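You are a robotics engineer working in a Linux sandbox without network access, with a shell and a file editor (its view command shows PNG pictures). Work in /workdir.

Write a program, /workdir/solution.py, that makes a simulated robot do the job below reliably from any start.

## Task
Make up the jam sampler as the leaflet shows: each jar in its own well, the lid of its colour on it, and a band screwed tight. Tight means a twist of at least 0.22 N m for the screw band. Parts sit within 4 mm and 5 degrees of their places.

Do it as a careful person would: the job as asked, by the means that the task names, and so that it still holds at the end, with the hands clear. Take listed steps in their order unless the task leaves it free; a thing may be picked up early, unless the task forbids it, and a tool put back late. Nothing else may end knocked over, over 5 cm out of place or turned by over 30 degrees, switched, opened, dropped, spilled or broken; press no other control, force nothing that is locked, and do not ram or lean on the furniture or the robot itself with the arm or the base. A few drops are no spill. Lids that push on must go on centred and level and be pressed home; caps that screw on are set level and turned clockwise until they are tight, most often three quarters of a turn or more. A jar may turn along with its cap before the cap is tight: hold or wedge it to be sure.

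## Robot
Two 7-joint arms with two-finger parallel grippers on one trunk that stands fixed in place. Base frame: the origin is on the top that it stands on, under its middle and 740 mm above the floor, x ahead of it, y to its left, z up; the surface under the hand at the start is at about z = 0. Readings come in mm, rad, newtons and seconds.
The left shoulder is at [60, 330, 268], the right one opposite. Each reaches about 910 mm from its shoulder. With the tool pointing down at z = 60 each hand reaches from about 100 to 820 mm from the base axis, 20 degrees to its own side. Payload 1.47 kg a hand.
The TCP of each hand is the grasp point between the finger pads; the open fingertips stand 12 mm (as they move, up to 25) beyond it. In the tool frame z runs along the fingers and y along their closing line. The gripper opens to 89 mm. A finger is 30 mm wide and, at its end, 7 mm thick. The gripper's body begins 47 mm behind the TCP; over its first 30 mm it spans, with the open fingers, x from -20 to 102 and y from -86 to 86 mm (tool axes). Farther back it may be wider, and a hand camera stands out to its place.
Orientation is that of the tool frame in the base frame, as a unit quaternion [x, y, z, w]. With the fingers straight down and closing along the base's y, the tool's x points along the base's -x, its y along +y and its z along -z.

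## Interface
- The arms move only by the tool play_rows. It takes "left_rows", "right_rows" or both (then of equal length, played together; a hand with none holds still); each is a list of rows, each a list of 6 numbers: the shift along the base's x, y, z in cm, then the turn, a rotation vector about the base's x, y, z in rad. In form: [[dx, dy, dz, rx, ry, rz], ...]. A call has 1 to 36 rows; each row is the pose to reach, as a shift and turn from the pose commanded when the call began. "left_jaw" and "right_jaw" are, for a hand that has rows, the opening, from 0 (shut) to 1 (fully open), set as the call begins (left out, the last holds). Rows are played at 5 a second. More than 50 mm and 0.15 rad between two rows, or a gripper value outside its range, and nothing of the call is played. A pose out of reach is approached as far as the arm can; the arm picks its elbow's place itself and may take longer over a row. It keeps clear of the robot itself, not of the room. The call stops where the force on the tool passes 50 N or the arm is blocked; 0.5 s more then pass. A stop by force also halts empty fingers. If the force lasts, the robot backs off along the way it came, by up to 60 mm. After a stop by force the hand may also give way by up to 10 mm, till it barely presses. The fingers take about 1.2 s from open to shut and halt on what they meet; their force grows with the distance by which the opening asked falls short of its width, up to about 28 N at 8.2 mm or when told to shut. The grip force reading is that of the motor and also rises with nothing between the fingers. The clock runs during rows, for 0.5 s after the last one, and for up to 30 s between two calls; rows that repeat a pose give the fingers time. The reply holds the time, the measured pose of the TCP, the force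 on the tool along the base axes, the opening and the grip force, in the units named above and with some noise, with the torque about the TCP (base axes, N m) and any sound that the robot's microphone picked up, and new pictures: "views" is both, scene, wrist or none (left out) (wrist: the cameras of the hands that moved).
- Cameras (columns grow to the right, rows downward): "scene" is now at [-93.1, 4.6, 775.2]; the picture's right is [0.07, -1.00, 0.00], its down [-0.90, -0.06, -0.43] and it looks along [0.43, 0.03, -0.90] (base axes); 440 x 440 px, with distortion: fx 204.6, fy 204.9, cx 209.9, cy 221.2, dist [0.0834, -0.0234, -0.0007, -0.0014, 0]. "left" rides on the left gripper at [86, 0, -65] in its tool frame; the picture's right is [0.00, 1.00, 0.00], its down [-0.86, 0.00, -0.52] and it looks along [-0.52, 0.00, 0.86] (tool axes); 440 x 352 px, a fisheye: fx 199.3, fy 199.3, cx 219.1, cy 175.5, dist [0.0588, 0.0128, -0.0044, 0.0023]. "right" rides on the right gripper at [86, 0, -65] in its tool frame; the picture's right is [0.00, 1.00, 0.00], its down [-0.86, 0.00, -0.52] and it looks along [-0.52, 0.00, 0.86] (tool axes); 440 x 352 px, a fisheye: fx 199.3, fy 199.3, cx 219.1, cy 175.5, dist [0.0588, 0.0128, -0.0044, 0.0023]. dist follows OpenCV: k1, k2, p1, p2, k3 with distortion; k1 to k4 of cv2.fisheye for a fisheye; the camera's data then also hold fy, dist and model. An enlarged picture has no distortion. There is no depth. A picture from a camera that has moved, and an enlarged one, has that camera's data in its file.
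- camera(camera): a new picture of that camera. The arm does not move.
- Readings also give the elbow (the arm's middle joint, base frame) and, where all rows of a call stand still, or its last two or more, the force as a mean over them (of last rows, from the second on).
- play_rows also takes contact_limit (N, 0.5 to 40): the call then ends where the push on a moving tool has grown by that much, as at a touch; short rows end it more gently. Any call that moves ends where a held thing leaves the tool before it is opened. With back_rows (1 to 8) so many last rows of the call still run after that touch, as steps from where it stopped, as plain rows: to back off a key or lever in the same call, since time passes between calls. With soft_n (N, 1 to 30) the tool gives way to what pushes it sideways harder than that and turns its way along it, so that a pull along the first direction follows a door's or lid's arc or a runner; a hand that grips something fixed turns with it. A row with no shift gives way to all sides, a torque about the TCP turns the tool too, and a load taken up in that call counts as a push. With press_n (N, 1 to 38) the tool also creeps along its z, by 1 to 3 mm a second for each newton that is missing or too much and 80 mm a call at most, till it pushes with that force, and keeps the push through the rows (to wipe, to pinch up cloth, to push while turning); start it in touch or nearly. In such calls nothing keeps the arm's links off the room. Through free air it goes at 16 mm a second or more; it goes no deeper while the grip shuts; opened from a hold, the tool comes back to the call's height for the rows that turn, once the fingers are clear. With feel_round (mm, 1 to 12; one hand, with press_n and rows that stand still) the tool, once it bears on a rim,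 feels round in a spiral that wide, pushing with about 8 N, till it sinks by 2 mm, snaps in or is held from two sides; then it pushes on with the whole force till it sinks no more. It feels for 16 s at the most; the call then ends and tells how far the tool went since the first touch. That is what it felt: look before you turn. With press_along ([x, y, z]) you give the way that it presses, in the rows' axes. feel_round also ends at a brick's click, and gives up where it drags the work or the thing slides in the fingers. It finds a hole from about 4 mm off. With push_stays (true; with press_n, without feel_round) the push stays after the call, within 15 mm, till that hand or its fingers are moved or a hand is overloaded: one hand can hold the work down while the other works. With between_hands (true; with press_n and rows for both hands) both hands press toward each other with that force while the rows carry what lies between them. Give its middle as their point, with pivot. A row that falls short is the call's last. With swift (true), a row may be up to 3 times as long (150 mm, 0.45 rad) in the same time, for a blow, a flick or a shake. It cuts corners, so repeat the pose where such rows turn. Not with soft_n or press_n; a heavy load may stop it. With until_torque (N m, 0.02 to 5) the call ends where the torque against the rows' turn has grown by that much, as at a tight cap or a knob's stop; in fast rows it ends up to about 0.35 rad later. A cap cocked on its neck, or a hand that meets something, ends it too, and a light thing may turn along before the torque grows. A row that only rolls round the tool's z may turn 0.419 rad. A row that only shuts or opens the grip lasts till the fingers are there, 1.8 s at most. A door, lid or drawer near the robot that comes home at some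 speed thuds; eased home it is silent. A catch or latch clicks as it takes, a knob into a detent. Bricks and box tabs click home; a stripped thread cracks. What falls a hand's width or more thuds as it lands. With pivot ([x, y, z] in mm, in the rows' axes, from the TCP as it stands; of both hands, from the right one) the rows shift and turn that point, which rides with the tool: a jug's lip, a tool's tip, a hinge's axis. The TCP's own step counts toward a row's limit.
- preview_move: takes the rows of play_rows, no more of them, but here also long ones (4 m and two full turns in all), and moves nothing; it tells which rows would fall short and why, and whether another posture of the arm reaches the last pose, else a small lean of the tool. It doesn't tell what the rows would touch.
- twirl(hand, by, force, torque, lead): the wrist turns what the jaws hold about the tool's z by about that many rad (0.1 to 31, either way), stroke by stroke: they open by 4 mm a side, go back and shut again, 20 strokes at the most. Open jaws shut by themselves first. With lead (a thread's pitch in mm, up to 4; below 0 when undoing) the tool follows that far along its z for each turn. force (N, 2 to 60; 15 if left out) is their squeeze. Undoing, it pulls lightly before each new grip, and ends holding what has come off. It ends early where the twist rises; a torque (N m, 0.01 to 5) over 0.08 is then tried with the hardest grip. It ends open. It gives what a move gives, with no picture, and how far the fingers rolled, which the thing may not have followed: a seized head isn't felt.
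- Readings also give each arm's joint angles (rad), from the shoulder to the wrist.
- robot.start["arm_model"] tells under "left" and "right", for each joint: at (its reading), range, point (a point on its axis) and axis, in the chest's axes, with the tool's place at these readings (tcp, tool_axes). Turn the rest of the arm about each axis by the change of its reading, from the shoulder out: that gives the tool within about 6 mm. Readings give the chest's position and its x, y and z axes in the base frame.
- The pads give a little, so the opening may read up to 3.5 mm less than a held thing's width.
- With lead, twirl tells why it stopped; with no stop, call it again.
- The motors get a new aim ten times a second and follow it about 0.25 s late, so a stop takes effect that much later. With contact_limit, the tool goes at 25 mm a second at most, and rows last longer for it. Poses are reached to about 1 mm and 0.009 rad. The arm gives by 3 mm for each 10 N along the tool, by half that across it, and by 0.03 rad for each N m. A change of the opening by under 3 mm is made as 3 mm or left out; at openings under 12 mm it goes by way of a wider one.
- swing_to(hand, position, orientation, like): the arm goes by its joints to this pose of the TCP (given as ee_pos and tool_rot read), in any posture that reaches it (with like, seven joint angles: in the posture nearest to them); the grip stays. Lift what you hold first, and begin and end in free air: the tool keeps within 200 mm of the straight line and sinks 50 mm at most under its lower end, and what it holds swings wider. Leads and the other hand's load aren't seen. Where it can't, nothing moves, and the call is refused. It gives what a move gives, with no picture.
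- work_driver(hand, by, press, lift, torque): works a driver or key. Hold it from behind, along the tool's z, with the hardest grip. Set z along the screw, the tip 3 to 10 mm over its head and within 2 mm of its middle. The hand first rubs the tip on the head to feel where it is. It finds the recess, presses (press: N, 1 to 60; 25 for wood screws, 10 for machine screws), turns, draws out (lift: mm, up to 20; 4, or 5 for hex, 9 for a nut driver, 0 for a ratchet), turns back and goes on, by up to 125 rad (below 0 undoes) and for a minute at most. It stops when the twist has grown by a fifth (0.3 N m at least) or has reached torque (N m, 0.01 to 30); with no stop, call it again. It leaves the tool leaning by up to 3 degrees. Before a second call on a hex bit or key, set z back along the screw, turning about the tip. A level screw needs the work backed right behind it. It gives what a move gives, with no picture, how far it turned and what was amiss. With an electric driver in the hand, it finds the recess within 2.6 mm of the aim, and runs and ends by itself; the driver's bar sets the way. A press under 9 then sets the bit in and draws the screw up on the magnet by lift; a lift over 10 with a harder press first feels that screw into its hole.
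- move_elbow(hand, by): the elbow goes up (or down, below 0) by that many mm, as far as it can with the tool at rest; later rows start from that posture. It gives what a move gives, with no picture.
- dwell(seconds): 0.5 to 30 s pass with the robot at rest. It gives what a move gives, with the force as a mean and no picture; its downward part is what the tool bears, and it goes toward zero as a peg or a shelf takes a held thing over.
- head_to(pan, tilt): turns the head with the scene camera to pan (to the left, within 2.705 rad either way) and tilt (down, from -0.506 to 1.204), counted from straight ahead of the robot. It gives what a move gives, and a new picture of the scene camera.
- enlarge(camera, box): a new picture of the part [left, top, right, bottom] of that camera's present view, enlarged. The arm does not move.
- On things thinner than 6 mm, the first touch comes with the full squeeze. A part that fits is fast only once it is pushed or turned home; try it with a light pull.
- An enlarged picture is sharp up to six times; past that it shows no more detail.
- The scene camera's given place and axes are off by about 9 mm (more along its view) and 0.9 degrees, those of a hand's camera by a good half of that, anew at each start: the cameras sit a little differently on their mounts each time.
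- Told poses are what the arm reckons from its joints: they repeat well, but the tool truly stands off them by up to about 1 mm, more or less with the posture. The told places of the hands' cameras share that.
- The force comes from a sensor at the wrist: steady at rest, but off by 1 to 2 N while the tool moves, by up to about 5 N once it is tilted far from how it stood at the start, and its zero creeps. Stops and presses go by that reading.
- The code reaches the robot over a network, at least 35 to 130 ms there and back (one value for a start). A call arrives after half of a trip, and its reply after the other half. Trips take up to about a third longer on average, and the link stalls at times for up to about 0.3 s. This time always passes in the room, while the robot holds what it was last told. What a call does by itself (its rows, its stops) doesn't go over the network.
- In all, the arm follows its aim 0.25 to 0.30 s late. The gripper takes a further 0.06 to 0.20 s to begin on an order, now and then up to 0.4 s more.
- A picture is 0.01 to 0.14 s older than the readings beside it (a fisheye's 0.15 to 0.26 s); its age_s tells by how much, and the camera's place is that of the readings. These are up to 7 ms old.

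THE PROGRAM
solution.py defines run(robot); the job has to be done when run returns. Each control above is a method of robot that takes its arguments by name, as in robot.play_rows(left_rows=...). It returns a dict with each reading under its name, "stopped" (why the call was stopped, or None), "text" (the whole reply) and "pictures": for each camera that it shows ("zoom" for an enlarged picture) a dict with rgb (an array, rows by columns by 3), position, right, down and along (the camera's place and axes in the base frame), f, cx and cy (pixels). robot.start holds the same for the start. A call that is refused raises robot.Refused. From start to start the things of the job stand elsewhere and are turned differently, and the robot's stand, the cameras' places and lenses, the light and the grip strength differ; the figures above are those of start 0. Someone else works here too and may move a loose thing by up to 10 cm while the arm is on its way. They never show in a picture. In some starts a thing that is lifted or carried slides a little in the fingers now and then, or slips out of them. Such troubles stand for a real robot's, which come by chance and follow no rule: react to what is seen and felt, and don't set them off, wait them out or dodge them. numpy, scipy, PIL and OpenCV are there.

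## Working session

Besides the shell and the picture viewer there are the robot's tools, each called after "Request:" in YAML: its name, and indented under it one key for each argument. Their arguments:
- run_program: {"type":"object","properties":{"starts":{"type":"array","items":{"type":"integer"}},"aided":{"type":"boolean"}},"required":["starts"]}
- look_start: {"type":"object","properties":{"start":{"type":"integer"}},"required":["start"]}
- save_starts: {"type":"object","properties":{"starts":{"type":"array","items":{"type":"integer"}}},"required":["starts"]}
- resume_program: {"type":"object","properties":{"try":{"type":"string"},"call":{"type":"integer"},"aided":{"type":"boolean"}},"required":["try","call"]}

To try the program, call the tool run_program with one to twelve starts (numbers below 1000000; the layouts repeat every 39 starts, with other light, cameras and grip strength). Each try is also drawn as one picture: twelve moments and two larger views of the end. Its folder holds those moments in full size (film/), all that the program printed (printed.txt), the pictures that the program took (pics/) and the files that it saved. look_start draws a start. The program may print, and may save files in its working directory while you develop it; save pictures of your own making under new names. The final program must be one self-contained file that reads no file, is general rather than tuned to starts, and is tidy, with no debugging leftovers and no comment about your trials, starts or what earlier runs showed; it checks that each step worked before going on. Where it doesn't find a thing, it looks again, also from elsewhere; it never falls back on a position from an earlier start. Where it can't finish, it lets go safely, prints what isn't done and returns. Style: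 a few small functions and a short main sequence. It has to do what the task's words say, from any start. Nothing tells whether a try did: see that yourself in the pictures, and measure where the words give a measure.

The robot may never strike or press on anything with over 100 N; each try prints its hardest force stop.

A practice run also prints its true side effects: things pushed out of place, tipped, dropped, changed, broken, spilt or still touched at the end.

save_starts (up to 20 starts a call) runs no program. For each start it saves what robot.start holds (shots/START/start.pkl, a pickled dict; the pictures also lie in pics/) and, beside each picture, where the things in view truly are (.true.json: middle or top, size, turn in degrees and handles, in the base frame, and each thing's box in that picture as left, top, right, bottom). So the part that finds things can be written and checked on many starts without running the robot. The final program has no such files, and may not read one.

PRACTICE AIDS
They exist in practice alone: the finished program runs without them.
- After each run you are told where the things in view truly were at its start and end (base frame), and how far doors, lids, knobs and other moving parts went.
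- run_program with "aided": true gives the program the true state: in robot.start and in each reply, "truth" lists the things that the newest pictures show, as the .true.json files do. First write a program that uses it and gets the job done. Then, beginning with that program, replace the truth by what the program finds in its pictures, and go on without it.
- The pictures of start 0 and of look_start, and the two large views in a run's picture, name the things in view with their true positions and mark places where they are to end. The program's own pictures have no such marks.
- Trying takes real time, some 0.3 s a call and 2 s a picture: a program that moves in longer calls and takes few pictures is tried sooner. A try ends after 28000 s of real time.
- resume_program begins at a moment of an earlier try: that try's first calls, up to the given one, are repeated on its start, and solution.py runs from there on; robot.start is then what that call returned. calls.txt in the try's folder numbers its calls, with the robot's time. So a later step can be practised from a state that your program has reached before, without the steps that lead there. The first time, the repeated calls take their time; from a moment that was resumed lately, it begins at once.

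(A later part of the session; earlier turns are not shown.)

```bash
cd /workdir && cat dev/src/d_find.py dev/src/e_plan.py
```

```text
# ---------------------------------------------------------------- finding things

def find_leaflet(view):
    """The frame of the leaflet, a pale sheet that leans back, and how clear its outline is."""
    def outline(margin):
        half, low, high = 210 + margin, -margin / 306, 1 + margin / 306
        sides = [grid(np.linspace(-190, 190, 9), [low, high]), grid([-half, half], np.linspace(0.07, 0.93, 6))]
        x, rise = np.vstack(sides).T
        return np.column_stack([x, 153 * rise - 96, 265 * rise])

    def score(places, yaw):
        inner, outer = (view.sample(places + from_frame((0, 0, yaw), outline(margin)), pale) for margin in (-9, 9))
        return np.tanh((inner - outer) / (0.1 * (inner + outer) + 1e-3)).mean(1)

    pale = np.maximum(2 * view.rgb.min(-1) - view.rgb.max(-1), 0)
    return best_frame(score, grid(range(480, 760, 7), range(-450, 450, 7), [0]), np.radians(range(-117, -62, 3)))


def find_caddy(view, near=None, filled=()):
    """The rough frame of the caddy, by its row of coloured labels or the jars in it, and how well they match."""
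    def score(places, yaw, count=None):
        shares = [view.sample(places + from_frame((0, 0, yaw), marks[colour][:count]), soft[colour]).mean(1)
                  for colour in COLOURS]
        return np.sqrt(shares).mean(0)

    label = grid([0, -36, -18, 18, 36], [LABEL_Y], [CADDY_TOP])
    jar = grid([0, -16, 16], [WELL_Y, WELL_Y - 16, WELL_Y + 16], [76])
    marks = {colour: (jar if colour in filled else label) + [x, 0, 0] for colour, x in WELL_X.items()}
    soft = {colour: view.blurred(colour, 8) for colour in COLOURS}
    if near is None:
        anywhere = grid(range(100, 650, 14), range(-450, 450, 14), [0])
        near = best_frame(partial(score, count=1), anywhere, np.radians(range(0, 360, 6)))[0]
    for span in (30, 5):
        steps = np.linspace(-span, span, 13)
        near, match = best_frame(score, grid(near[0] + steps, near[1] + steps, [0]), near[2] + steps / 300)
    return near, match


def circle_dashes(centre, radius, angles):
    return centre + radius * heading(angles[:, None] + [0, 0.01])


def caddy_outline(caddy):
    """Dashes along the rims of the wells and the ends of the labels."""
    label = grid([-39, 39], LABEL_Y + np.linspace(-8, 8, 5), [0])[:, None] + [[0, 0, 0], [0, 1, 0]]
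    well = circle_dashes([0, WELL_Y, 0], WELL_RADIUS, np.radians(np.arange(0, 360, 12)))
    return from_frame(caddy, np.vstack([np.vstack([well, label]) + [x, 0, CADDY_TOP] for x in WELL_X.values()]))


def fit_mount(views, caddy, depth):
    """A fit's quality, the caddy's frame and the camera's error; depth: a guess at the error along its view."""
    def outline(figures, view):
        view.set_error(figures[3:])
        return caddy_outline(figures[:3])

    def rough_pixels(view):
        view.set_error(start[3:])
        return view.project(caddy_outline(find_caddy(view, caddy)[0])[::9, 0])

    def rough_misfit(offsets):
        figures = start + offsets * spread
        gaps = [view.project(outline(figures, view)[::9, 0]) - pixels for view, pixels in zip(views, rough)]
        return np.append(np.ravel(gaps) / 6, offsets)

    start, spread = np.append(caddy, [0, 0, depth, 0, 0, 0]), np.array([30, 30, 0.1, 4, 4, 0.1, 0.008, 0.008, 0.008])
    rough = [rough_pixels(view) for view in views]
    start = start + least_squares(rough_misfit, np.zeros(9)).x * spread
    spread[5] = 7
    figures, quality = fit_edges(views, outline, start, spread, (6, 4, 3, 2))
    return quality, figures[:3], figures[3:]


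def calibrate(views, caddy):
    """The best fit of a hand camera's mount to its views of the caddy from several sides."""
    fits = []
    for depth in (0, 8, -8, 16, -16, 24, -24):
        fits.append(fit_mount(views, caddy, depth))
        if fits[-1][0] > 0.85:
            break
    return max(fits, key=lambda fit: fit[0])


def toward_camera(view, points):
    offset = view.origin - points
    return np.arctan2(offset[..., 1], offset[..., 0])


def find_well(view, well, reach):
    """The middle of the well's rim within reach of its expected place, or None."""
    dashes = circle_dashes(0, WELL_RADIUS, toward_camera(view, well) + np.linspace(-2.1, 2.1, 48))
    start = view.best_place(dashes[::2], around(well, reach, 0.8))
    middle, quality = fit_edges([view], lambda place, _: place + dashes, start, np.array([2, 2, 0.01]), (2.5, 1.5))
    print("well", middle - well, "%.2f" % quality)  #dbg
    return middle if quality > 0.5 else None


def likeness(view, kind, colour, tops, upside_down=False):
    """How much the picture looks like that part with its top at each of these places, from 0 to 1."""
    def share(tint, radius, depth=0, angles=np.arange(12) * np.pi / 6):
        ring = radius * heading(toward_camera(view, tops)[:, None] + angles)
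        return view.sample(tops[:, None] + ring - depth * UP, view.tints[tint]).mean(1)

    if kind is BAND:
        middle = share(colour, 10) if colour else 1 - np.maximum(share("gold", 10), 0.7 * share("any", 10))
        signs = [share("gold", 22.5), share("gold", 26), middle, 1 - share("gold", 36, 7)]
    elif kind is LID:
        face = "gold" if upside_down else colour
        shine = share("bright", 22.5) - np.maximum(share("bright", 15), share("bright", 30))
        signs = [share(face, 7), share(face, 16)**2, ramp(share("gold", 22.5) + ramp(shine, 0, 0.4), 0, 0.8),
                 ramp(share("any", 23), 0, 0.5), 1 - share("gold", 31)]
    else:
        front, flanks = np.linspace(-0.8, 0.8, 7), np.array([-1.7, -1.3, 1.3, 1.7])
        shoulder, label, foot = (share("pale", 28, depth, front) for depth in (17, 37, 59))
        glare = 0.7 * ramp(share("pale", 10, 4) - share("pale", 37, 20, flanks), 0.15, 0.35)
        signs = [ramp(share(colour, 28, 17, front), 0, 0.6), ramp(share(colour, 10, 4) + glare, -0.15, 0.9),
                 ramp(label - shoulder, 0, 0.5), ramp(label - foot, -0.1, 0.3), 1 - share(colour, 37, 20, flanks)]
        if not upside_down:
            signs += [ramp(share("pale", 24, 2) - shoulder, 0.1, 0.5), ramp(share("any", 24, 2), 1.1, 0.6)]
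    return np.prod(signs, 0)


def tinted(view, tint, points):
    """For each point, whether the picture shows the tint near it."""
    return view.sample(points, cv2.dilate(view.tints[tint], np.ones((29, 29)))) > 0.3


def sightings(view, kind, colour, tops, least=0.3, upside_down=False):
    """The parts seen with their tops at these places, the likeliest first."""
    tops = tops[tinted(view, colour or "gold", tops)]
    scores, parts = likeness(view, kind, colour, tops, upside_down), []
    while len(parts) < (1 if colour else 4) and scores.max(initial=0) > least:
        near = np.linalg.norm(tops - tops[scores.argmax()], axis=1) < 45
        top = np.average(tops[near], 0, scores[near]**4)
        score = scores.max() * (1 - np.linalg.norm(top - view.origin) / 2000)
        parts.append(Part(kind, colour, top, score=score, fallen=upside_down))
        scores[near] = 0
    return parts


def toppled_surface(view, places, yaw, spots, radius=JAR.radius):
    """Points on jars that lie at these places; spots: lengths toward the mouth, angles from the camera's side."""
    facing = np.arctan2((view.origin - places) @ heading(yaw + np.pi / 2), view.origin[2] - JAR.radius)
    x, angle = spots[..., 0], spots[..., 1] + facing
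    points = np.broadcast_arrays(x, radius * np.sin(angle), JAR.radius + radius * np.cos(angle))
    return places + from_frame((0, 0, yaw), np.stack(points, -1))


def toppled_jar(colour, frame, score):
    top = from_frame(frame, [JAR.height / 2 - TOPPLED_GRIP, 0, 50])
    return Part(JAR, colour, top, heading(frame[2]), score, fallen=True)


def find_toppled(view, colour, places, yaws):
    """The frame of the likeliest jar that lies on its side over one of these places, and how well it matches."""
    def score(places, yaw):
        def share(tint, lengths, angles=np.linspace(-1, 1, 5), radius=JAR.radius):
            return view.sample(toppled_surface(view, places, yaw, grid(lengths, angles), radius), soft[tint]).mean(1)

        signs = [ramp(share(colour, (-30, -23, -16)), 0, 0.9), ramp(share(colour, [15]), -1, 0.9),
                 ramp(share("pale", (-7, 7)) - share("pale", (-15, 15)), 0, 1),
                 ramp(share("pale", [31], radius=24) - share("pale", [-31]), -0.2, 0.4),
                 1 - share(colour, (-28, -18, 15), (-1.5, 1.5), 34)]
        return np.sqrt(np.prod(signs, 0).clip(0))

    soft = {tint: view.blurred(tint, 1.5) for tint in (colour, "pale")}
    return best_frame(score, places, yaws)


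def locate_toppled(view, colour, middle):
    """The jar that a close picture shows lying near that place, fitted to its sides and its label, or None."""
    def outline(frame, _):
        return toppled_surface(view, at_height(frame, 0), frame[2], np.vstack([label, sides]))

    label = grid([-11, 11], np.linspace(-1.1, 1.1, 24))[:, None] + [[0, 0], [0, 0.01]]
    sides = grid(np.linspace(-30, 12, 12), [-1.45, 1.45])[:, None] + [[0, 0], [1, 0]]
    frame, match = find_toppled(view, colour, around(middle, 18, 2), AZIMUTHS)
    frame, quality = fit_edges([view], outline, frame, np.array([4, 4, 0.2]), (8, 4, 2))
    print("toppled", frame - middle, "%.2f %.2f" % (match, quality))  #dbg
    return toppled_jar(colour, frame, quality) if match > 0.35 and quality > 0.6 else None


def fallen_sightings(view, kind, colour, places):
    """What may be a dropped part at these places: a band on wood or on its jar, an underside, a lying jar."""
    if kind is BAND:
        return sightings(view, BAND, None, np.vstack([places + 20 * UP, places + 73 * UP]), least=0.12)
    parts = sightings(view, kind, colour, places + kind.height * UP, upside_down=True)
    places = places[tinted(view, colour, places + 40 * UP) & (places[:, 2] == 0)][::3]
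    if kind is JAR and len(places):
        parts.append(toppled_jar(colour, *find_toppled(view, colour, places, AZIMUTHS[::2])))
    return [part for part in parts if part.score > 0.25]


def around(point, reach, step, heights=(0,)):
    steps = np.arange(-reach, reach + step / 2, step)
    return point + grid(steps, steps, heights)


# circular edges that a camera sees: radius, depth under the top, and the arc, counted from the side that faces it
EDGES = {JAR: [(28, 24, -1.1, 1.1), (28, 46, -1.1, 1.1), (21.1, -0.6, -1.5, 1.5), (24.4, -0.6, 1.7, 4.6)],
         LID: [(20, -0.6, -1.5, 1.5), (20, -0.6, 1.6, 4.7), (24.9, -0.6, 1.2, 5.1)],
         BAND: [(20.7, -0.6, -1.8, 1.8), (27.6, -0.6, -1.5, 1.5), (27.6, -0.6, 1.6, 4.7)]}
UNDERSIDE_EDGES = {JAR: [*EDGES[JAR][:2], (25.8, 0, -1.5, 1.5), (27.5, 1.5, 1.7, 4.6)],
                   LID: [(24.7, 0, -1.5, 1.5), (24.7, 0, 1.6, 4.7)],
                   BAND: [(20.7, 12.5, 1.2, 5.1), (25.8, -0.6, 2, 4.3), *EDGES[BAND][1:]]}


def measure(view, part, tops, rise=0.01, tilt=1e-4):
    """The part fitted to the picture's edges from the best of these places; rise, tilt: how far those may be off."""
    def tipped(figures):
        return Rotation.from_rotvec([-figures[4], figures[3], 0]).as_matrix()

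    def outline(figures, _=None):
        return figures[:3] + dashes @ tipped(figures).T

    facing = toward_camera(view, part.top)
    dashes = np.concatenate([circle_dashes(-depth * UP, radius, facing + np.linspace(first, last, 24))
                             for radius, depth, first, last in (UNDERSIDE_EDGES if part.fallen else EDGES)[part.kind]])
    start = np.append(view.best_place(outline(np.append([0, 0, 0], part.axis[:2]))[::2], tops), part.axis[:2])
    figures, quality = fit_edges([view], outline, start, np.array([2, 2, rise, tilt, tilt]), (2.5, 1.2, 1.2))
    return part.but(top=figures[:3], axis=tipped(figures)[:, 2], score=quality)


def locate(view, part, reach, askew=False):
    """The part as a close picture shows it near its expected place, or None; askew: at any height, and tilted."""
    tops = around(part.top, reach, 0.8)
    if askew:
        shares = (view.origin[2] - np.arange(part.kind.height, 104, 4)) / (view.origin - part.top)[2]
        tops = np.vstack(view.origin + shares[:, None, None] * (around(part.top, reach, 1.2) - view.origin))
    scores = likeness(view, part.kind, part.colour, tops, part.fallen)
    if scores.max() < {JAR: 0.02, LID: 0.5 if askew else 0.15, BAND: 0.15}[part.kind]:
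        print("locate", part.kind.name, part.colour, part.top, "%.2f" % scores.max(), truth(part))  #dbg
        return None
    tops = tops[scores > 0.2 * scores.max()]
    if askew:
        axes = [UP] if part.kind is JAR else [UP, *(UP + 0.25 * heading(AZIMUTHS[::6]))]
        fits = [measure(view, part.but(axis=axis), tops, rise=3, tilt=0.1) for axis in axes]
    else:
        fits = [measure(view, part, tops)]
    found = max(fits, key=lambda fit: fit.score - 0.2 * np.hypot(*fit.axis[:2]))
    print("locate", part.kind.name, part.colour, part.top, "%.2f" % scores.max(), found.top - part.top, np.degrees(found.axis[:2]), "%.2f" % found.score, truth(found))  #dbg
    return found if found.score > (0.75 if askew and not part.fallen else 0.6) else None


def find_place(view, table, colour, reach):
    """The middle of a well, by its rim or by what was last put there; None if that is not seen within reach."""
    kind = table.filled.get(colour)
    if kind is None:
        return find_well(view, table.well(colour), reach)
    seen = locate(view, Part(kind, colour, table.well(colour, kind.end_top)), reach)
    return seen and seen.top


# ---------------------------------------------------------------- planning

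CRUISE, HOVER = 175.0, 160.0
AZIMUTHS = np.radians(np.arange(0, 360, 10))
TURNING_LEANS, HOLDING_LEANS = (28, 35, 42, 48, -35, -42, -48, -55), (44, 50, -48, -54, -60)
STROKE = 0.18
Plan = namedtuple("Plan", "cost hand pose second")


class Part:
    """A jar, lid or band: top is the middle of its upper face, axis that face's normal.

    A fallen part is upside down, or is a jar toppled on its side: top is then over the place to take
    it, and axis points to its mouth.
    """

    def __init__(self, kind, colour, top, axis=UP, score=0.0, fallen=False):
        self.kind, self.colour, self.top = kind, colour, np.array(top, float)
        self.axis, self.score, self.fallen = axis, score, fallen

    def but(self, **changes):
        return Part(**{**vars(self), **changes})

    def toppled(self):
        return self.fallen and self.axis[2] < 0.5

    def resting_place(self):
        """The point on the table under a toppled jar's middle."""
        return at_height(self.top + (TOPPLED_GRIP - JAR.height / 2) * self.axis, 0)

    def grip_azimuths(self):
        """The azimuths at which the jaws close on a level line through the part."""
        uphill = np.arctan2(-self.axis[1], -self.axis[0])
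        if self.toppled():
            return [uphill] if self.kind is JAR else [uphill - np.pi / 2, uphill + np.pi / 2]
        return AZIMUTHS[np.abs(np.sin(AZIMUTHS - uphill)) * np.hypot(*self.axis[:2]) < 0.1]

    def by_proper_top(self):
        """This fallen part with the top and axis of the face that belongs on top."""
        if self.toppled():
            return Part(JAR, self.colour, self.top - 22 * UP + TOPPLED_GRIP * self.axis, self.axis)
        return Part(self.kind, self.colour, self.top - self.kind.height * self.axis, -self.axis)


class Table:
    """Where things stand, as last seen."""

    def __init__(self):
        self.caddy = self.leaflet = None
        self.loose = []
        self.clutter = []  # posts (x, y, radius, top) where the fingertips met something
        self.lane = []  # values of y between which the back of the table belongs to this job
        self.filled = {}  # for each colour, the kind of part that was last put at its well

    def enter(self, part):
        """Notes a sighting, unless a better one of the same part is known."""
        twins = [known for known in self.loose if (known.kind, known.colour) == (part.kind, part.colour)
                 and (part.colour or np.linalg.norm(known.top - part.top) < 45)]
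        if all(part.score > known.score for known in twins):
            self.loose = [known for known in self.loose if known not in twins] + [part]

    def well(self, colour, z=CADDY_TOP):
        return from_frame(self.caddy, [WELL_X[colour], WELL_Y, z])

    def jar_posts(self):
        return [(*self.well(colour)[:2], JAR.radius, kind.end_top) for colour, kind in self.filled.items()]

    def clearance(self, hand, poses, opening, but=None):
        """For each pose, the arm's distance from the things on the table, leaving out what stands at the place but."""
        centres, radii = arm_balls(hand, poses, opening)
        parts = [(*part.top[:2], part.kind.radius, part.top[2]) for part in self.loose]
        gaps = [post_gap(centres, *post) for post in parts + self.clutter + self.jar_posts()
                if but is None or np.hypot(*(but[:2] - post[:2])) > 15]
        gaps += [caddy_gap(centres, self.caddy), leaflet_gap(centres, self.leaflet) - 15, rear_gap(centres, self.leaflet),
                 neighbours_gap(centres, self.lane), np.where(radii > 15, centres[..., 2] - 15, np.inf)]
        return (np.minimum.reduce(gaps) - radii).min(1)

    def room(self, hand, poses, opening, but=None):
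        """For each pose, how much is to spare: from the things on the table, from the robot and in the reach."""
        centres, radii = arm_balls(hand, poses, opening)
        body = np.minimum(robot_gap(centres), post_gap(centres, *SHOULDER[OTHER[hand]][:2], 120, 500)) - radii
        reach = np.linalg.norm(wrist_offset(hand, poses), axis=1)
        roll = np.abs(poses[:, 3] - bearing(hand, poses))
        return np.minimum.reduce([self.clearance(hand, poses, opening, but), body.min(1),
                                  (reach - 190) / 3, (705 - reach) / 2, (2.9 - roll) * 50])

    def free_spot(self, hand):
        """A pose just over the clearest patch of the table between the arms."""
        poses = grid(np.arange(180, 460, 20), np.arange(self.leaflet[1] - 120, 340, 20), [25], [0], [0])
        room = np.minimum.reduce([self.room(hand, poses + [0, 0, 0, roll, 0], AJAR) for roll in (-1, 0, 1)])
        return poses[(room - np.abs(poses[:, 1]) / 100).argmax()]


def crowding(room):
    """Cost of having little room."""
    return np.exp(np.minimum(2 - room / 5, 20))


def shortlist(plans, count=6):
    """The best few of these plans that differ from one another."""
    def differ(one, other):
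        return one.hand != other.hand or np.abs((one.pose - other.pose)[3:] * [1, 2]).max() > 0.4

    chosen = []
    for plan in sorted(plans, key=lambda plan: plan.cost):
        if plan.cost < 60 and len(chosen) < count and all(differ(plan, other) for other in chosen):
            chosen.append(plan)
    return chosen


def in_turn(plans, attempt):
    """The plans, led by another of the good ones at each attempt."""
    first = attempt % max(sum(plan.cost < plans[0].cost + 3 for plan in plans), 1)
    return plans[first:] + plans[:first]


def ranked_grips(table, hand, point, lean, opening, roll=0.0, azimuths=AZIMUTHS):
    """Plans for gripping at point, the best first."""
    poses = grip_poses(hand, point, azimuths, lean)
    room = np.minimum(table.room(hand, poses, opening, point), table.room(hand, at_height(poses, CRUISE), opening))
    costs = crowding(room) + 0.3 * np.abs(poses[:, 3] - bearing(hand, poses) - roll)
    return [Plan(costs[i], hand, poses[i], None) for i in np.argsort(costs)]


def transfer_plans(table, part, target, busy_hand):
    """Plans for bringing part to target: a pose to pick it and a second one to place it."""
    kind, plans = part.kind, []
    azimuths = part.grip_azimuths()
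    for hand, lean in product(HANDS, np.radians([0, 15, -15, 28, -28, 38])):
        place = ranked_grips(table, hand, target - kind.grip * UP, lean, kind.opening)[0]
        cost = (30 * abs(lean) if part.fallen else place.cost + 5 * abs(lean)) + 0.5 * (hand != busy_hand)
        plans += [Plan(cost + pick.cost + np.linalg.norm(part.top - SHOULDER[hand]) / 150, hand, pick.pose, place.pose)
                  for pick in ranked_grips(table, hand, part.top - kind.grip * UP, lean, kind.opening, 0.0, azimuths)]
    return shortlist(plans)


def leaning_grips(table, hand, point, leans, shallow):
    """Poses all round a jar at a well and their costs; shallow ones reach only just past its middle."""
    poses = np.vstack([grip_poses(hand, point, table.caddy[2] + AZIMUTHS, lean) for lean in np.radians(leans)])
    lean = poses[:, 4:]
    poses = shifted(poses, shallow * np.sign(lean) * (23 * np.cos(lean) - 2.5) * heading(poses[:, 3]))
    room = np.minimum.reduce([table.room(hand, backed_off(poses, distance), AJAR, point) for distance in (6, 35, 70)])
    stretch = np.abs(np.linalg.norm(wrist_offset(hand, poses), axis=1) - 420) / 300
    return poses, crowding(room) + stretch + np.abs(lean[:, 0] - 0.1) + 100 * (room < 3)


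def tightening_plans(table, top):
    """Plans for two hands that lean apart: one hand's pose on the band and, second, the other's on the jar."""
    plans = []
    for hand in HANDS:
        turns, turn_costs = leaning_grips(table, hand, top - BAND.grip * UP, TURNING_LEANS, shallow=False)
        holds, hold_costs = leaning_grips(table, OTHER[hand], at_height(top, 32), HOLDING_LEANS, shallow=True)
        skews = np.abs(wrap(turns[:, 3:4] - holds[:, 3] + np.pi * (turns[:, 4:] * holds[:, 4] > 0)))
        costs = turn_costs[:, None] + hold_costs + 3 * skews
        costs[skews > 2 * (np.abs(turns[:, 4:]) + np.abs(holds[:, 4]) - 1.47)] = np.inf
        for i, j in zip(*np.unravel_index(np.argsort(costs, axis=None)[:400], costs.shape)):
            way_in = np.linspace(holds[j], backed_off(holds[j], 50), 3)
            gap = arms_gap(OTHER[hand], way_in, turns[i]).min()
            if gap > 4.5:
                cost = costs[i, j] + crowding(2 * gap - 10)
                plans.append(Plan(cost, hand, turns[i] + [0, 0, 0, STROKE / 2, 0], holds[j]))
    return shortlist(plans, 12)


def screwing_plans(table, top, busy_hand):
    """Plans for long clockwise strokes round the band's axis: from a pose to a second one."""
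    plans = []
    for hand, lean in product(HANDS, np.radians([0, 15, 28])):
        poses = grip_poses(hand, top - BAND.grip * UP, AZIMUTHS, lean)
        poses = poses[np.argsort(poses[:, 3])]
        room = np.minimum(table.room(hand, poses, AJAR, top), table.room(hand, at_height(poses, CRUISE), AJAR))
        for last, first in combinations(range(len(poses)), 2):
            strokes = 7.5 / (poses[first, 3] - poses[last, 3])
            cost = np.ceil(strokes) + strokes / 4 + crowding(room[last:first + 1].min()) + 5 * lean
            if strokes > 1.7:
                plans.append(Plan(cost + 2 * (hand != busy_hand), hand, poses[first], poses[last]))
    return shortlist(plans)


def routes(table, hand, start, goal, other_pose):
    """Corners of clear ways from start to goal, the best first: straight over, drawn in to the shoulder, or high."""
    def drawn_in(pose, radius, leaning):
        wrist, pose = wrist_offset(hand, pose), pose * [1, 1, 1, 1, leaning]
        return shifted(pose, at_height(wrist * min(radius / np.hypot(*wrist[:2]), 1) - wrist_offset(hand, pose), 0))

    ways = {}
    for z, tuck in product((CRUISE, 340), [(700, True), (420, True), (300, True), (320, False)]):
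        first, last = (at_height(pose, max(pose[2], z)) for pose in (start, goal))
        second, third = drawn_in(first, *tuck), drawn_in(last, *tuck)
        for corners in ([first, second, third, last], [first, third, last], [first, second, last]):
            poses = path(hand, [start, *corners, goal])
            aloft = poses[poses[:, 2] >= CRUISE - 1]
            gap = np.minimum(table.clearance(hand, aloft, 74) - 12, arms_gap(hand, aloft, other_pose))
            if gap.min() > min(0, gap[0] - 1, gap[-1] - 1):
                cost = crowding(np.minimum(gap, table.room(hand, aloft, 74))).sum() / 3 + len(poses) / 20
                ways[round(cost, 2)] = [*corners, goal]
    return [ways[cost] for cost in sorted(ways)]
```

```bash
cd /workdir && cat dev/src/f_arms.py dev/src/g_eyes.py
```

```text
# ---------------------------------------------------------------- moving

PARKED_JOINTS = [-0.5, -0.4, -0.65, 2.05, -0.2, 1.4, 0.2]


def lookout(hand, outward, reach):
    """A pose high over everything on the table, the arm swung outward by that angle."""
    azimuth = outward * SIDE[hand]
    return np.array([*at_height(SHOULDER[hand] + reach * heading(azimuth), 320), azimuth, 0])


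def parking_pose(hand):
    return lookout(hand, 1.25, 400)


class Arms:
    """The robot's two arms, moved by poses."""

    def __init__(self, robot, table):
        self.robot, self.table, self.now = robot, table, robot.start
        self.busy = "right"

    def call(self, control, **arguments):
        """Uses one of the robot's controls and keeps its readings; true if it was stopped or refused."""
        try:
            self.now = getattr(self.robot, control)(**arguments)
        except self.robot.Refused:
            return True
        if "passed its limit" in (self.now["stopped"] or ""):
            raise GiveUp("an arm ran into something")
        return bool(self.now["stopped"])

    def read(self, hand, name):
        return np.array(self.now[f"{hand}_{name}"], float)

    def axes(self, hand):
        return Rotation.from_quat(self.read(hand, "tool_rot")).as_matrix()

    def pose(self, hand):
        """The measured pose, its azimuth wound as the last joint is."""
        axes = self.axes(hand)
        angles = np.arctan2(axes[0, 1], -axes[1, 1]), np.arctan2(-axes[2, 0], -axes[2, 2])
        pose = np.append(self.read(hand, "ee_pos"), angles)
        middle = bearing(hand, pose) + 0.3 * SIDE[hand] * self.read(hand, "joint angles")[6]
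        pose[3] = middle + wrap(pose[3] - middle)
        return pose

    def rows(self, hand, poses):
        turns = Rotation.from_matrix(tool_axes(poses) @ self.axes(hand).T).as_rotvec()
        for before, turn in zip(turns, turns[1:]):
            if np.linalg.norm(turn - before) > np.pi:
                turn *= 1 - 2 * np.pi / np.linalg.norm(turn)
        return np.hstack([(poses[:, :3] - self.read(hand, "ee_pos")) / 10, turns])

    def play(self, hand, rows, opening=None, **options):
        """Plays rows; true if something stopped them."""
        options[f"{hand}_rows"] = np.asarray(rows, float).tolist()
        if opening is not None:
            options[f"{hand}_jaw"] = opening / FULL_OPENING
        return self.call("play_rows", **options)

    def set_jaws(self, hand, opening):
        self.play(hand, np.zeros((1, 6)), opening)

    def shuts_on(self, hand, kind):
        """Shuts the jaws; true if they stop at the width of this kind of part."""
        self.set_jaws(hand, 0)
        return abs(self.read(hand, "width") - 2 * kind.radius) < 3

    def press(self, hand, force, opening=None):
        """Pushes straight down with that force for a moment."""
        self.play(hand, np.zeros((3 if opening is None else 6, 6)), opening, press_n=force, press_along=[0, 0, -1])

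    def twist(self, hand, centre):
        """The torque that the hand feels about the upright line through centre, in N m."""
        lever = (self.read(hand, "ee_pos") - centre) / 1000
        return self.read(hand, "wrist_torque")[2] + np.cross(lever, self.read(hand, "contact_force"))[2]

    def turn(self, hand, centre, angle, step, **options):
        """Turns the hand clockwise about the upright line through centre; true if something stopped it."""
        rows = np.outer(np.linspace(0, angle, int(angle / step) + 2)[1:], [0, 0, 0, 0, 0, -1])
        return self.play(hand, rows, pivot=(centre - self.read(hand, "ee_pos")).tolist(), **options)

    def roll(self, hand, angle):
        """Rolls a level hand about its fingers' direction, to this angle from upright; true if something stopped it."""
        axes = self.axes(hand)
        angles = (angle - np.arctan2(-axes[2, 1], axes[2, 0])) * ramp(np.arange(1, 15), 0, 12)
        return self.play(hand, np.outer(angles, [0, 0, 0, *axes[:, 2]]))

    def reaches(self, ways):
        """Whether the hands, one after the other, can go through the corners given for each."""
        paths = {hand: np.vstack([self.pose(hand), path(hand, [self.pose(hand), *corners])])
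                 for hand, corners in ways.items()}
        progress = np.linspace(0, len(paths), min(sum(map(len, paths.values())), 37))[1:]
        rows = {f"{hand}_rows": self.rows(hand, poses[np.int32(ramp(progress, i, i + 1) * (len(poses) - 0.5))]).tolist()
                for i, (hand, poses) in enumerate(paths.items())}
        try:
            return "fall short" not in self.robot.preview_move(**rows)["text"]
        except self.robot.Refused:
            return False

    def can_meet(self, hand, turn, hold):
        """Whether one hand can come down to the pose turn, and the other one then move in to the pose hold."""
        other = OTHER[hand]
        firsts = routes(self.table, hand, self.pose(hand), turn, self.pose(other))[:1]
        seconds = routes(self.table, other, self.pose(other), backed_off(hold), turn)[:2]
        return any(self.reaches({hand: first, other: [*second, hold]}) for first, second in product(firsts, seconds))

    def move(self, hand, *corners, opening=None):
        """Moves through free air and settles; true if it arrived."""
        poses = np.vstack([path(hand, [self.pose(hand), *corners]), corners[-1], corners[-1]])
        for first in range(0, len(poses), 36):
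            leg = poses[first:first + 36]
            if self.play(hand, self.rows(hand, leg), opening) or np.linalg.norm(self.pose(hand)[:3] - leg[-1, :3]) > 7:
                return False
        return True

    def feel(self, hand, goal, start=None, limit=3.0, step=4.5):
        """Creeps to goal, by way of start; true if it touched something."""
        start = self.pose(hand) if start is None else start
        count = int(np.clip(np.linalg.norm((goal - start) / [step, step, step, 0.1, 0.1]), 2, 35))
        return self.play(hand, self.rows(hand, np.linspace(start, goal, count + 1)), contact_limit=limit)

    def rise(self, hand, z):
        pose = self.pose(hand)
        return pose[2] > z or self.move(hand, at_height(pose, z))

    def travel(self, hand, goal, then=(), opening=None):
        """Goes to goal over the things on the table, if it can go on from there to the poses in then."""
        joints = self.read(hand, "joint angles")
        if abs(np.sin(joints[1]) * np.sin(joints[2])) > 0.35:
            self.call("move_elbow", hand=hand, by=200)
        for corners in routes(self.table, hand, self.pose(hand), goal, self.pose(OTHER[hand]))[:6]:
            if self.reaches({hand: [*corners, *then]}):
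                return self.move(hand, *corners, opening=opening)
        return False

    def park(self, hand):
        """Takes the arm aside, if need be after a step away from the robot's body, and untwists it there."""
        def parked():
            return np.linalg.norm(self.pose(hand) - goal) < 20

        goal = parking_pose(hand)
        if not parked() and not self.travel(hand, goal) and self.rise(hand, CRUISE - 25):
            if self.pose(hand)[0] < 250:
                self.move(hand, shifted(self.pose(hand), [80, 0, 20]))
            if not self.travel(hand, goal):
                self.rise(hand, 340)
        if self.pose(hand)[2] > 290 and np.abs(self.read(hand, "joint angles") - PARKED_JOINTS).max() > 0.5:
            self.call("swing_to", hand=hand, position=goal[:3].tolist(), like=PARKED_JOINTS,
                      orientation=Rotation.from_matrix(tool_axes(goal)).as_quat().tolist())
        if not parked():
            raise GiveUp(f"the {hand} arm cannot get out of the way")

    def send(self, hand, goal, then=(), opening=None):
        """Clears the table for this empty hand and takes it to goal, if need be from a fresh posture."""
        self.park(OTHER[hand])
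        self.busy = hand
        if np.abs(self.read(hand, "joint angles")[[2, 4]]).max() < 1.4 and self.travel(hand, goal, then, opening):
            return True
        self.park(hand)
        return self.travel(hand, goal, then, opening)

    def stand_back(self):
        """Parks both arms by a high way, before anything on the table is known."""
        for hand in sorted(HANDS, key=lambda hand: -SIDE[hand] * self.pose(hand)[1]):
            self.move(hand, at_height(self.pose(hand), 320), parking_pose(hand))


# ---------------------------------------------------------------- looking

LOOKOUTS = [(1.25, 400), (0.6, 330), (0.15, 480), (-0.45, 480), (-0.95, 290)]
WIDEST_LANE = 665.0  # things farther to the side of the leaflet than this are likely to belong to other jobs
SORTS = [(kind, colour) for kind in (JAR, LID) for colour in COLOURS] + [(BAND, None)]


class Eyes:
    """The cameras, and what they tell about the table."""

    def __init__(self, robot, arms, table):
        self.robot, self.arms, self.table = robot, arms, table
        self.error, self.quality, self.grey = dict.fromkeys(HANDS, np.zeros(6)), dict.fromkeys(HANDS, 0.0), {}
        self.at_start = {hand: (View(robot.start["pictures"][hand]), arms.read(hand, "ee_pos"), arms.axes(hand))
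                         for hand in HANDS}

    def scene(self, pan=0.0):
        return View(self.robot.head_to(pan=pan, tilt=1.1)["pictures"]["scene"])

    def wide(self, hand):
        view = View(self.robot.camera(camera=hand)["pictures"][hand], self.error[hand], self.grey.get(hand))
        self.grey[hand] = view.grey
        return view

    def close(self, hand, *points, margin=45):
        """An enlarged picture of the points and the margin round them."""
        self.arms.call("dwell", seconds=0.5)
        view, position, axes = self.at_start[hand]
        rims = np.vstack([point + margin * heading(AZIMUTHS) for point in points])
        pixels = view.project(position + (rims - self.arms.read(hand, "ee_pos")) @ self.arms.axes(hand) @ axes.T)
        half = min(np.ptp(pixels, axis=0).max() / 2, 140)
        middle = np.clip((pixels.min(0) + pixels.max(0)) / 2, half, np.array(view.rgb.shape[1::-1]) - half)
        reply = self.robot.enlarge(camera=hand, box=[int(edge) for edge in (*(middle - half), *(middle + half))])
        return View(reply["pictures"]["zoom"], self.error[hand], self.grey[hand])

    def close_on(self, hand, part, margin=45):
        return self.close(hand, part.top, part.top - part.kind.height * UP, margin=margin)

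    def inspect(self, hand, part):
        """A loose part as the hand's camera sees it: upright, else askew or upside down. None if it is not there."""
        if part.toppled():
            middle = part.resting_place()
            return locate_toppled(self.close(hand, middle, middle + 56 * UP, margin=65), part.colour, middle)
        view = self.close_on(hand, part, margin=55)
        best = locate(view, part.but(fallen=False), 18)
        if not best or best.score < 0.85:
            for fallen in (False, True):
                seen = locate(view, part.but(fallen=fallen), 18, askew=True)
                if seen and (not best or seen.score > best.score + 0.12):
                    best = seen
        return best

    def inspect_placed(self, hand, part):
        """A part at a well, with its height and tilt, as the hand above it sees it."""
        view = self.close(hand, part.top, at_height(part.top, CADDY_TOP))
        seen = measure(view, part, around(part.top, 9, 0.8, (0, 2.5, 5)), rise=2, tilt=0.04)
        print("placed", seen.top - part.top, np.degrees(seen.axis[:2]), "%.2f" % seen.score, truth(part))  #dbg
        return seen

    def open_places(self, view):
        """The places under a camera, on the table or the caddy, where a loose part may lie."""
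        table, places = self.table, around(at_height(view.origin, 0), 1.4 * view.origin[2], 3)
        gaps = [leaflet_gap(places, table.leaflet), rear_gap(places, table.leaflet) - 40, robot_gap(places),
                neighbours_gap(places, table.leaflet[1] + [-WIDEST_LANE, WIDEST_LANE])]
        places = places[np.minimum.reduce(gaps) > 15]
        places[caddy_gap(places, table.caddy) < 0, 2] = CADDY_TOP
        for post in table.jar_posts():
            sight_lines = np.linspace(places, places + (view.origin - places) / 5, 4)
            places = places[post_gap(sight_lines, *post).min(0) > 15]
        return places

    def notice(self, view):
        """Enters the parts that a wide picture shows laid out for this job."""
        table, places = self.table, self.open_places(view)
        places = places[(np.abs(places[:, 1] - table.leaflet[1]) < WIDEST_LANE) & (caddy_gap(places, table.caddy) > 20)]
        for kind, colour in SORTS:
            for part in sightings(view, kind, colour, places + kind.start_top * UP):
                table.enter(part)

    def look_for(self, hand, kind, colour):
        """Looks for a missing part from where the hand is; enters the sightings that an enlarged picture bears out."""
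        view, colour = self.wide(hand), None if kind is BAND else colour
        places = self.open_places(view)
        if kind is LID:
            places = np.vstack([places, *(around(self.table.well(jar, 70), 24, 3) for jar in COLOURS)])
        guesses = sightings(view, kind, colour, places + kind.start_top * UP, least=0.12)
        for guess in guesses + fallen_sightings(view, kind, colour, places):
            part = self.inspect(hand, guess)
            if part and all(np.linalg.norm(part.top - known.top) > 15 for known in self.table.loose):
                print("spotted", part.kind.name, part.colour, part.top, part.fallen, "%.2f" % part.score, truth(part))  #dbg
                self.table.enter(part)

    def look_around(self, hand, kind, colour):
        """Looks for a part that should have been at the hand."""
        self.arms.move(hand, at_height(self.arms.pose(hand), 240), opening=FULL_OPENING)
        self.look_for(hand, kind, colour)

    def tour(self, hand, attempt):
        """Takes the hand to lookouts high over its side of the table, others at each attempt, and halts at each."""
        self.arms.park(OTHER[hand])
        self.arms.park(hand)
        for outward, reach in LOOKOUTS:
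            pose = lookout(hand, outward + 0.15 * np.sin(2 * attempt), reach + 35 * (attempt % 3))
            if self.arms.move(hand, pose, opening=FULL_OPENING):
                yield pose

    def over_caddy(self, hand, z, roll=0.0):
        """Takes the hand over the caddy's middle, or as near as it reaches; true if it got there."""
        offset = self.table.caddy[:2] - SHOULDER[hand][:2]
        point = SHOULDER[hand] + np.clip(np.linalg.norm(offset), 240, 640) * heading(np.arctan2(offset[1], offset[0]))
        best = ranked_grips(self.table, hand, at_height(point, z), 0.0, FULL_OPENING, roll)[0]
        return self.arms.travel(hand, best.pose)

    def calibrate(self, hand):
        """Looks at the caddy from three sides to learn its place and how the hand's camera is mounted."""
        middle = from_frame(self.table.caddy, [0, 0, CADDY_TOP])
        views = [self.close(hand, middle, margin=180) for z, roll in ((240, 0.0), (120, 1.6), (120, -1.6))
                 if self.over_caddy(hand, z, roll)]
        if len(views) > 1:
            quality, caddy, error = calibrate(views, self.table.caddy)
            print("calibrated", hand, caddy, error[:3], np.degrees(error[3:]), "%.2f" % quality); ERR[hand] = (error, self.grey[hand])  #dbg
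            if quality > max(self.quality[hand], 0.6):
                self.table.caddy, self.error[hand], self.quality[hand] = caddy, error, quality

    def follow_caddy(self, hand):
        """Looks for the caddy anew; notes its place if the wells at both ends bear that out."""
        table, known = self.table, self.table.caddy
        self.over_caddy(hand, 240)
        table.caddy = find_caddy(self.wide(hand), None, table.filled)[0]
        red, green = (find_place(self.close(hand, table.well(colour, 60), margin=85), table, colour, 30)
                      for colour in ("red", "green"))
        print("follow", table.caddy - known, red, green)  #dbg
        table.caddy = known
        if red is not None and green is not None and abs(np.hypot(*(green - red)[:2]) - 2 * WELL_X["green"]) < 6:
            yaw = np.arctan2(green[1] - red[1], green[0] - red[0])
            table.caddy = np.append(((red + green) / 2 - WELL_Y * heading(yaw + np.pi / 2))[:2], yaw)

    def search(self, kind, colour, attempt):
        """Looks for a missing part all over the table."""
        for hand in HANDS:
            for _ in self.tour(hand, attempt):
                self.look_for(hand, kind, colour)

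    def first_survey(self):
        """Finds the leaflet, the caddy and the loose parts, and calibrates the hands' cameras on the way."""
        table, overview = self.table, self.scene()
        table.leaflet = find_leaflet(overview)[0]
        table.lane = [table.leaflet[1] - 480, table.leaflet[1] + 480]
        for attempt, hand in product(range(2), HANDS):
            if self.quality[hand] < 0.75:
                views = [self.wide(hand) for _ in self.tour(hand, attempt)]
                table.caddy = max((find_caddy(view) for view in [overview, *views[-2:]]), key=lambda found: found[1])[0]
                self.calibrate(hand)
                for view in views:
                    view.set_error(self.error[hand])
                    self.notice(view)
        if not all(self.quality.values()):
            raise GiveUp("the caddy was not found")
```

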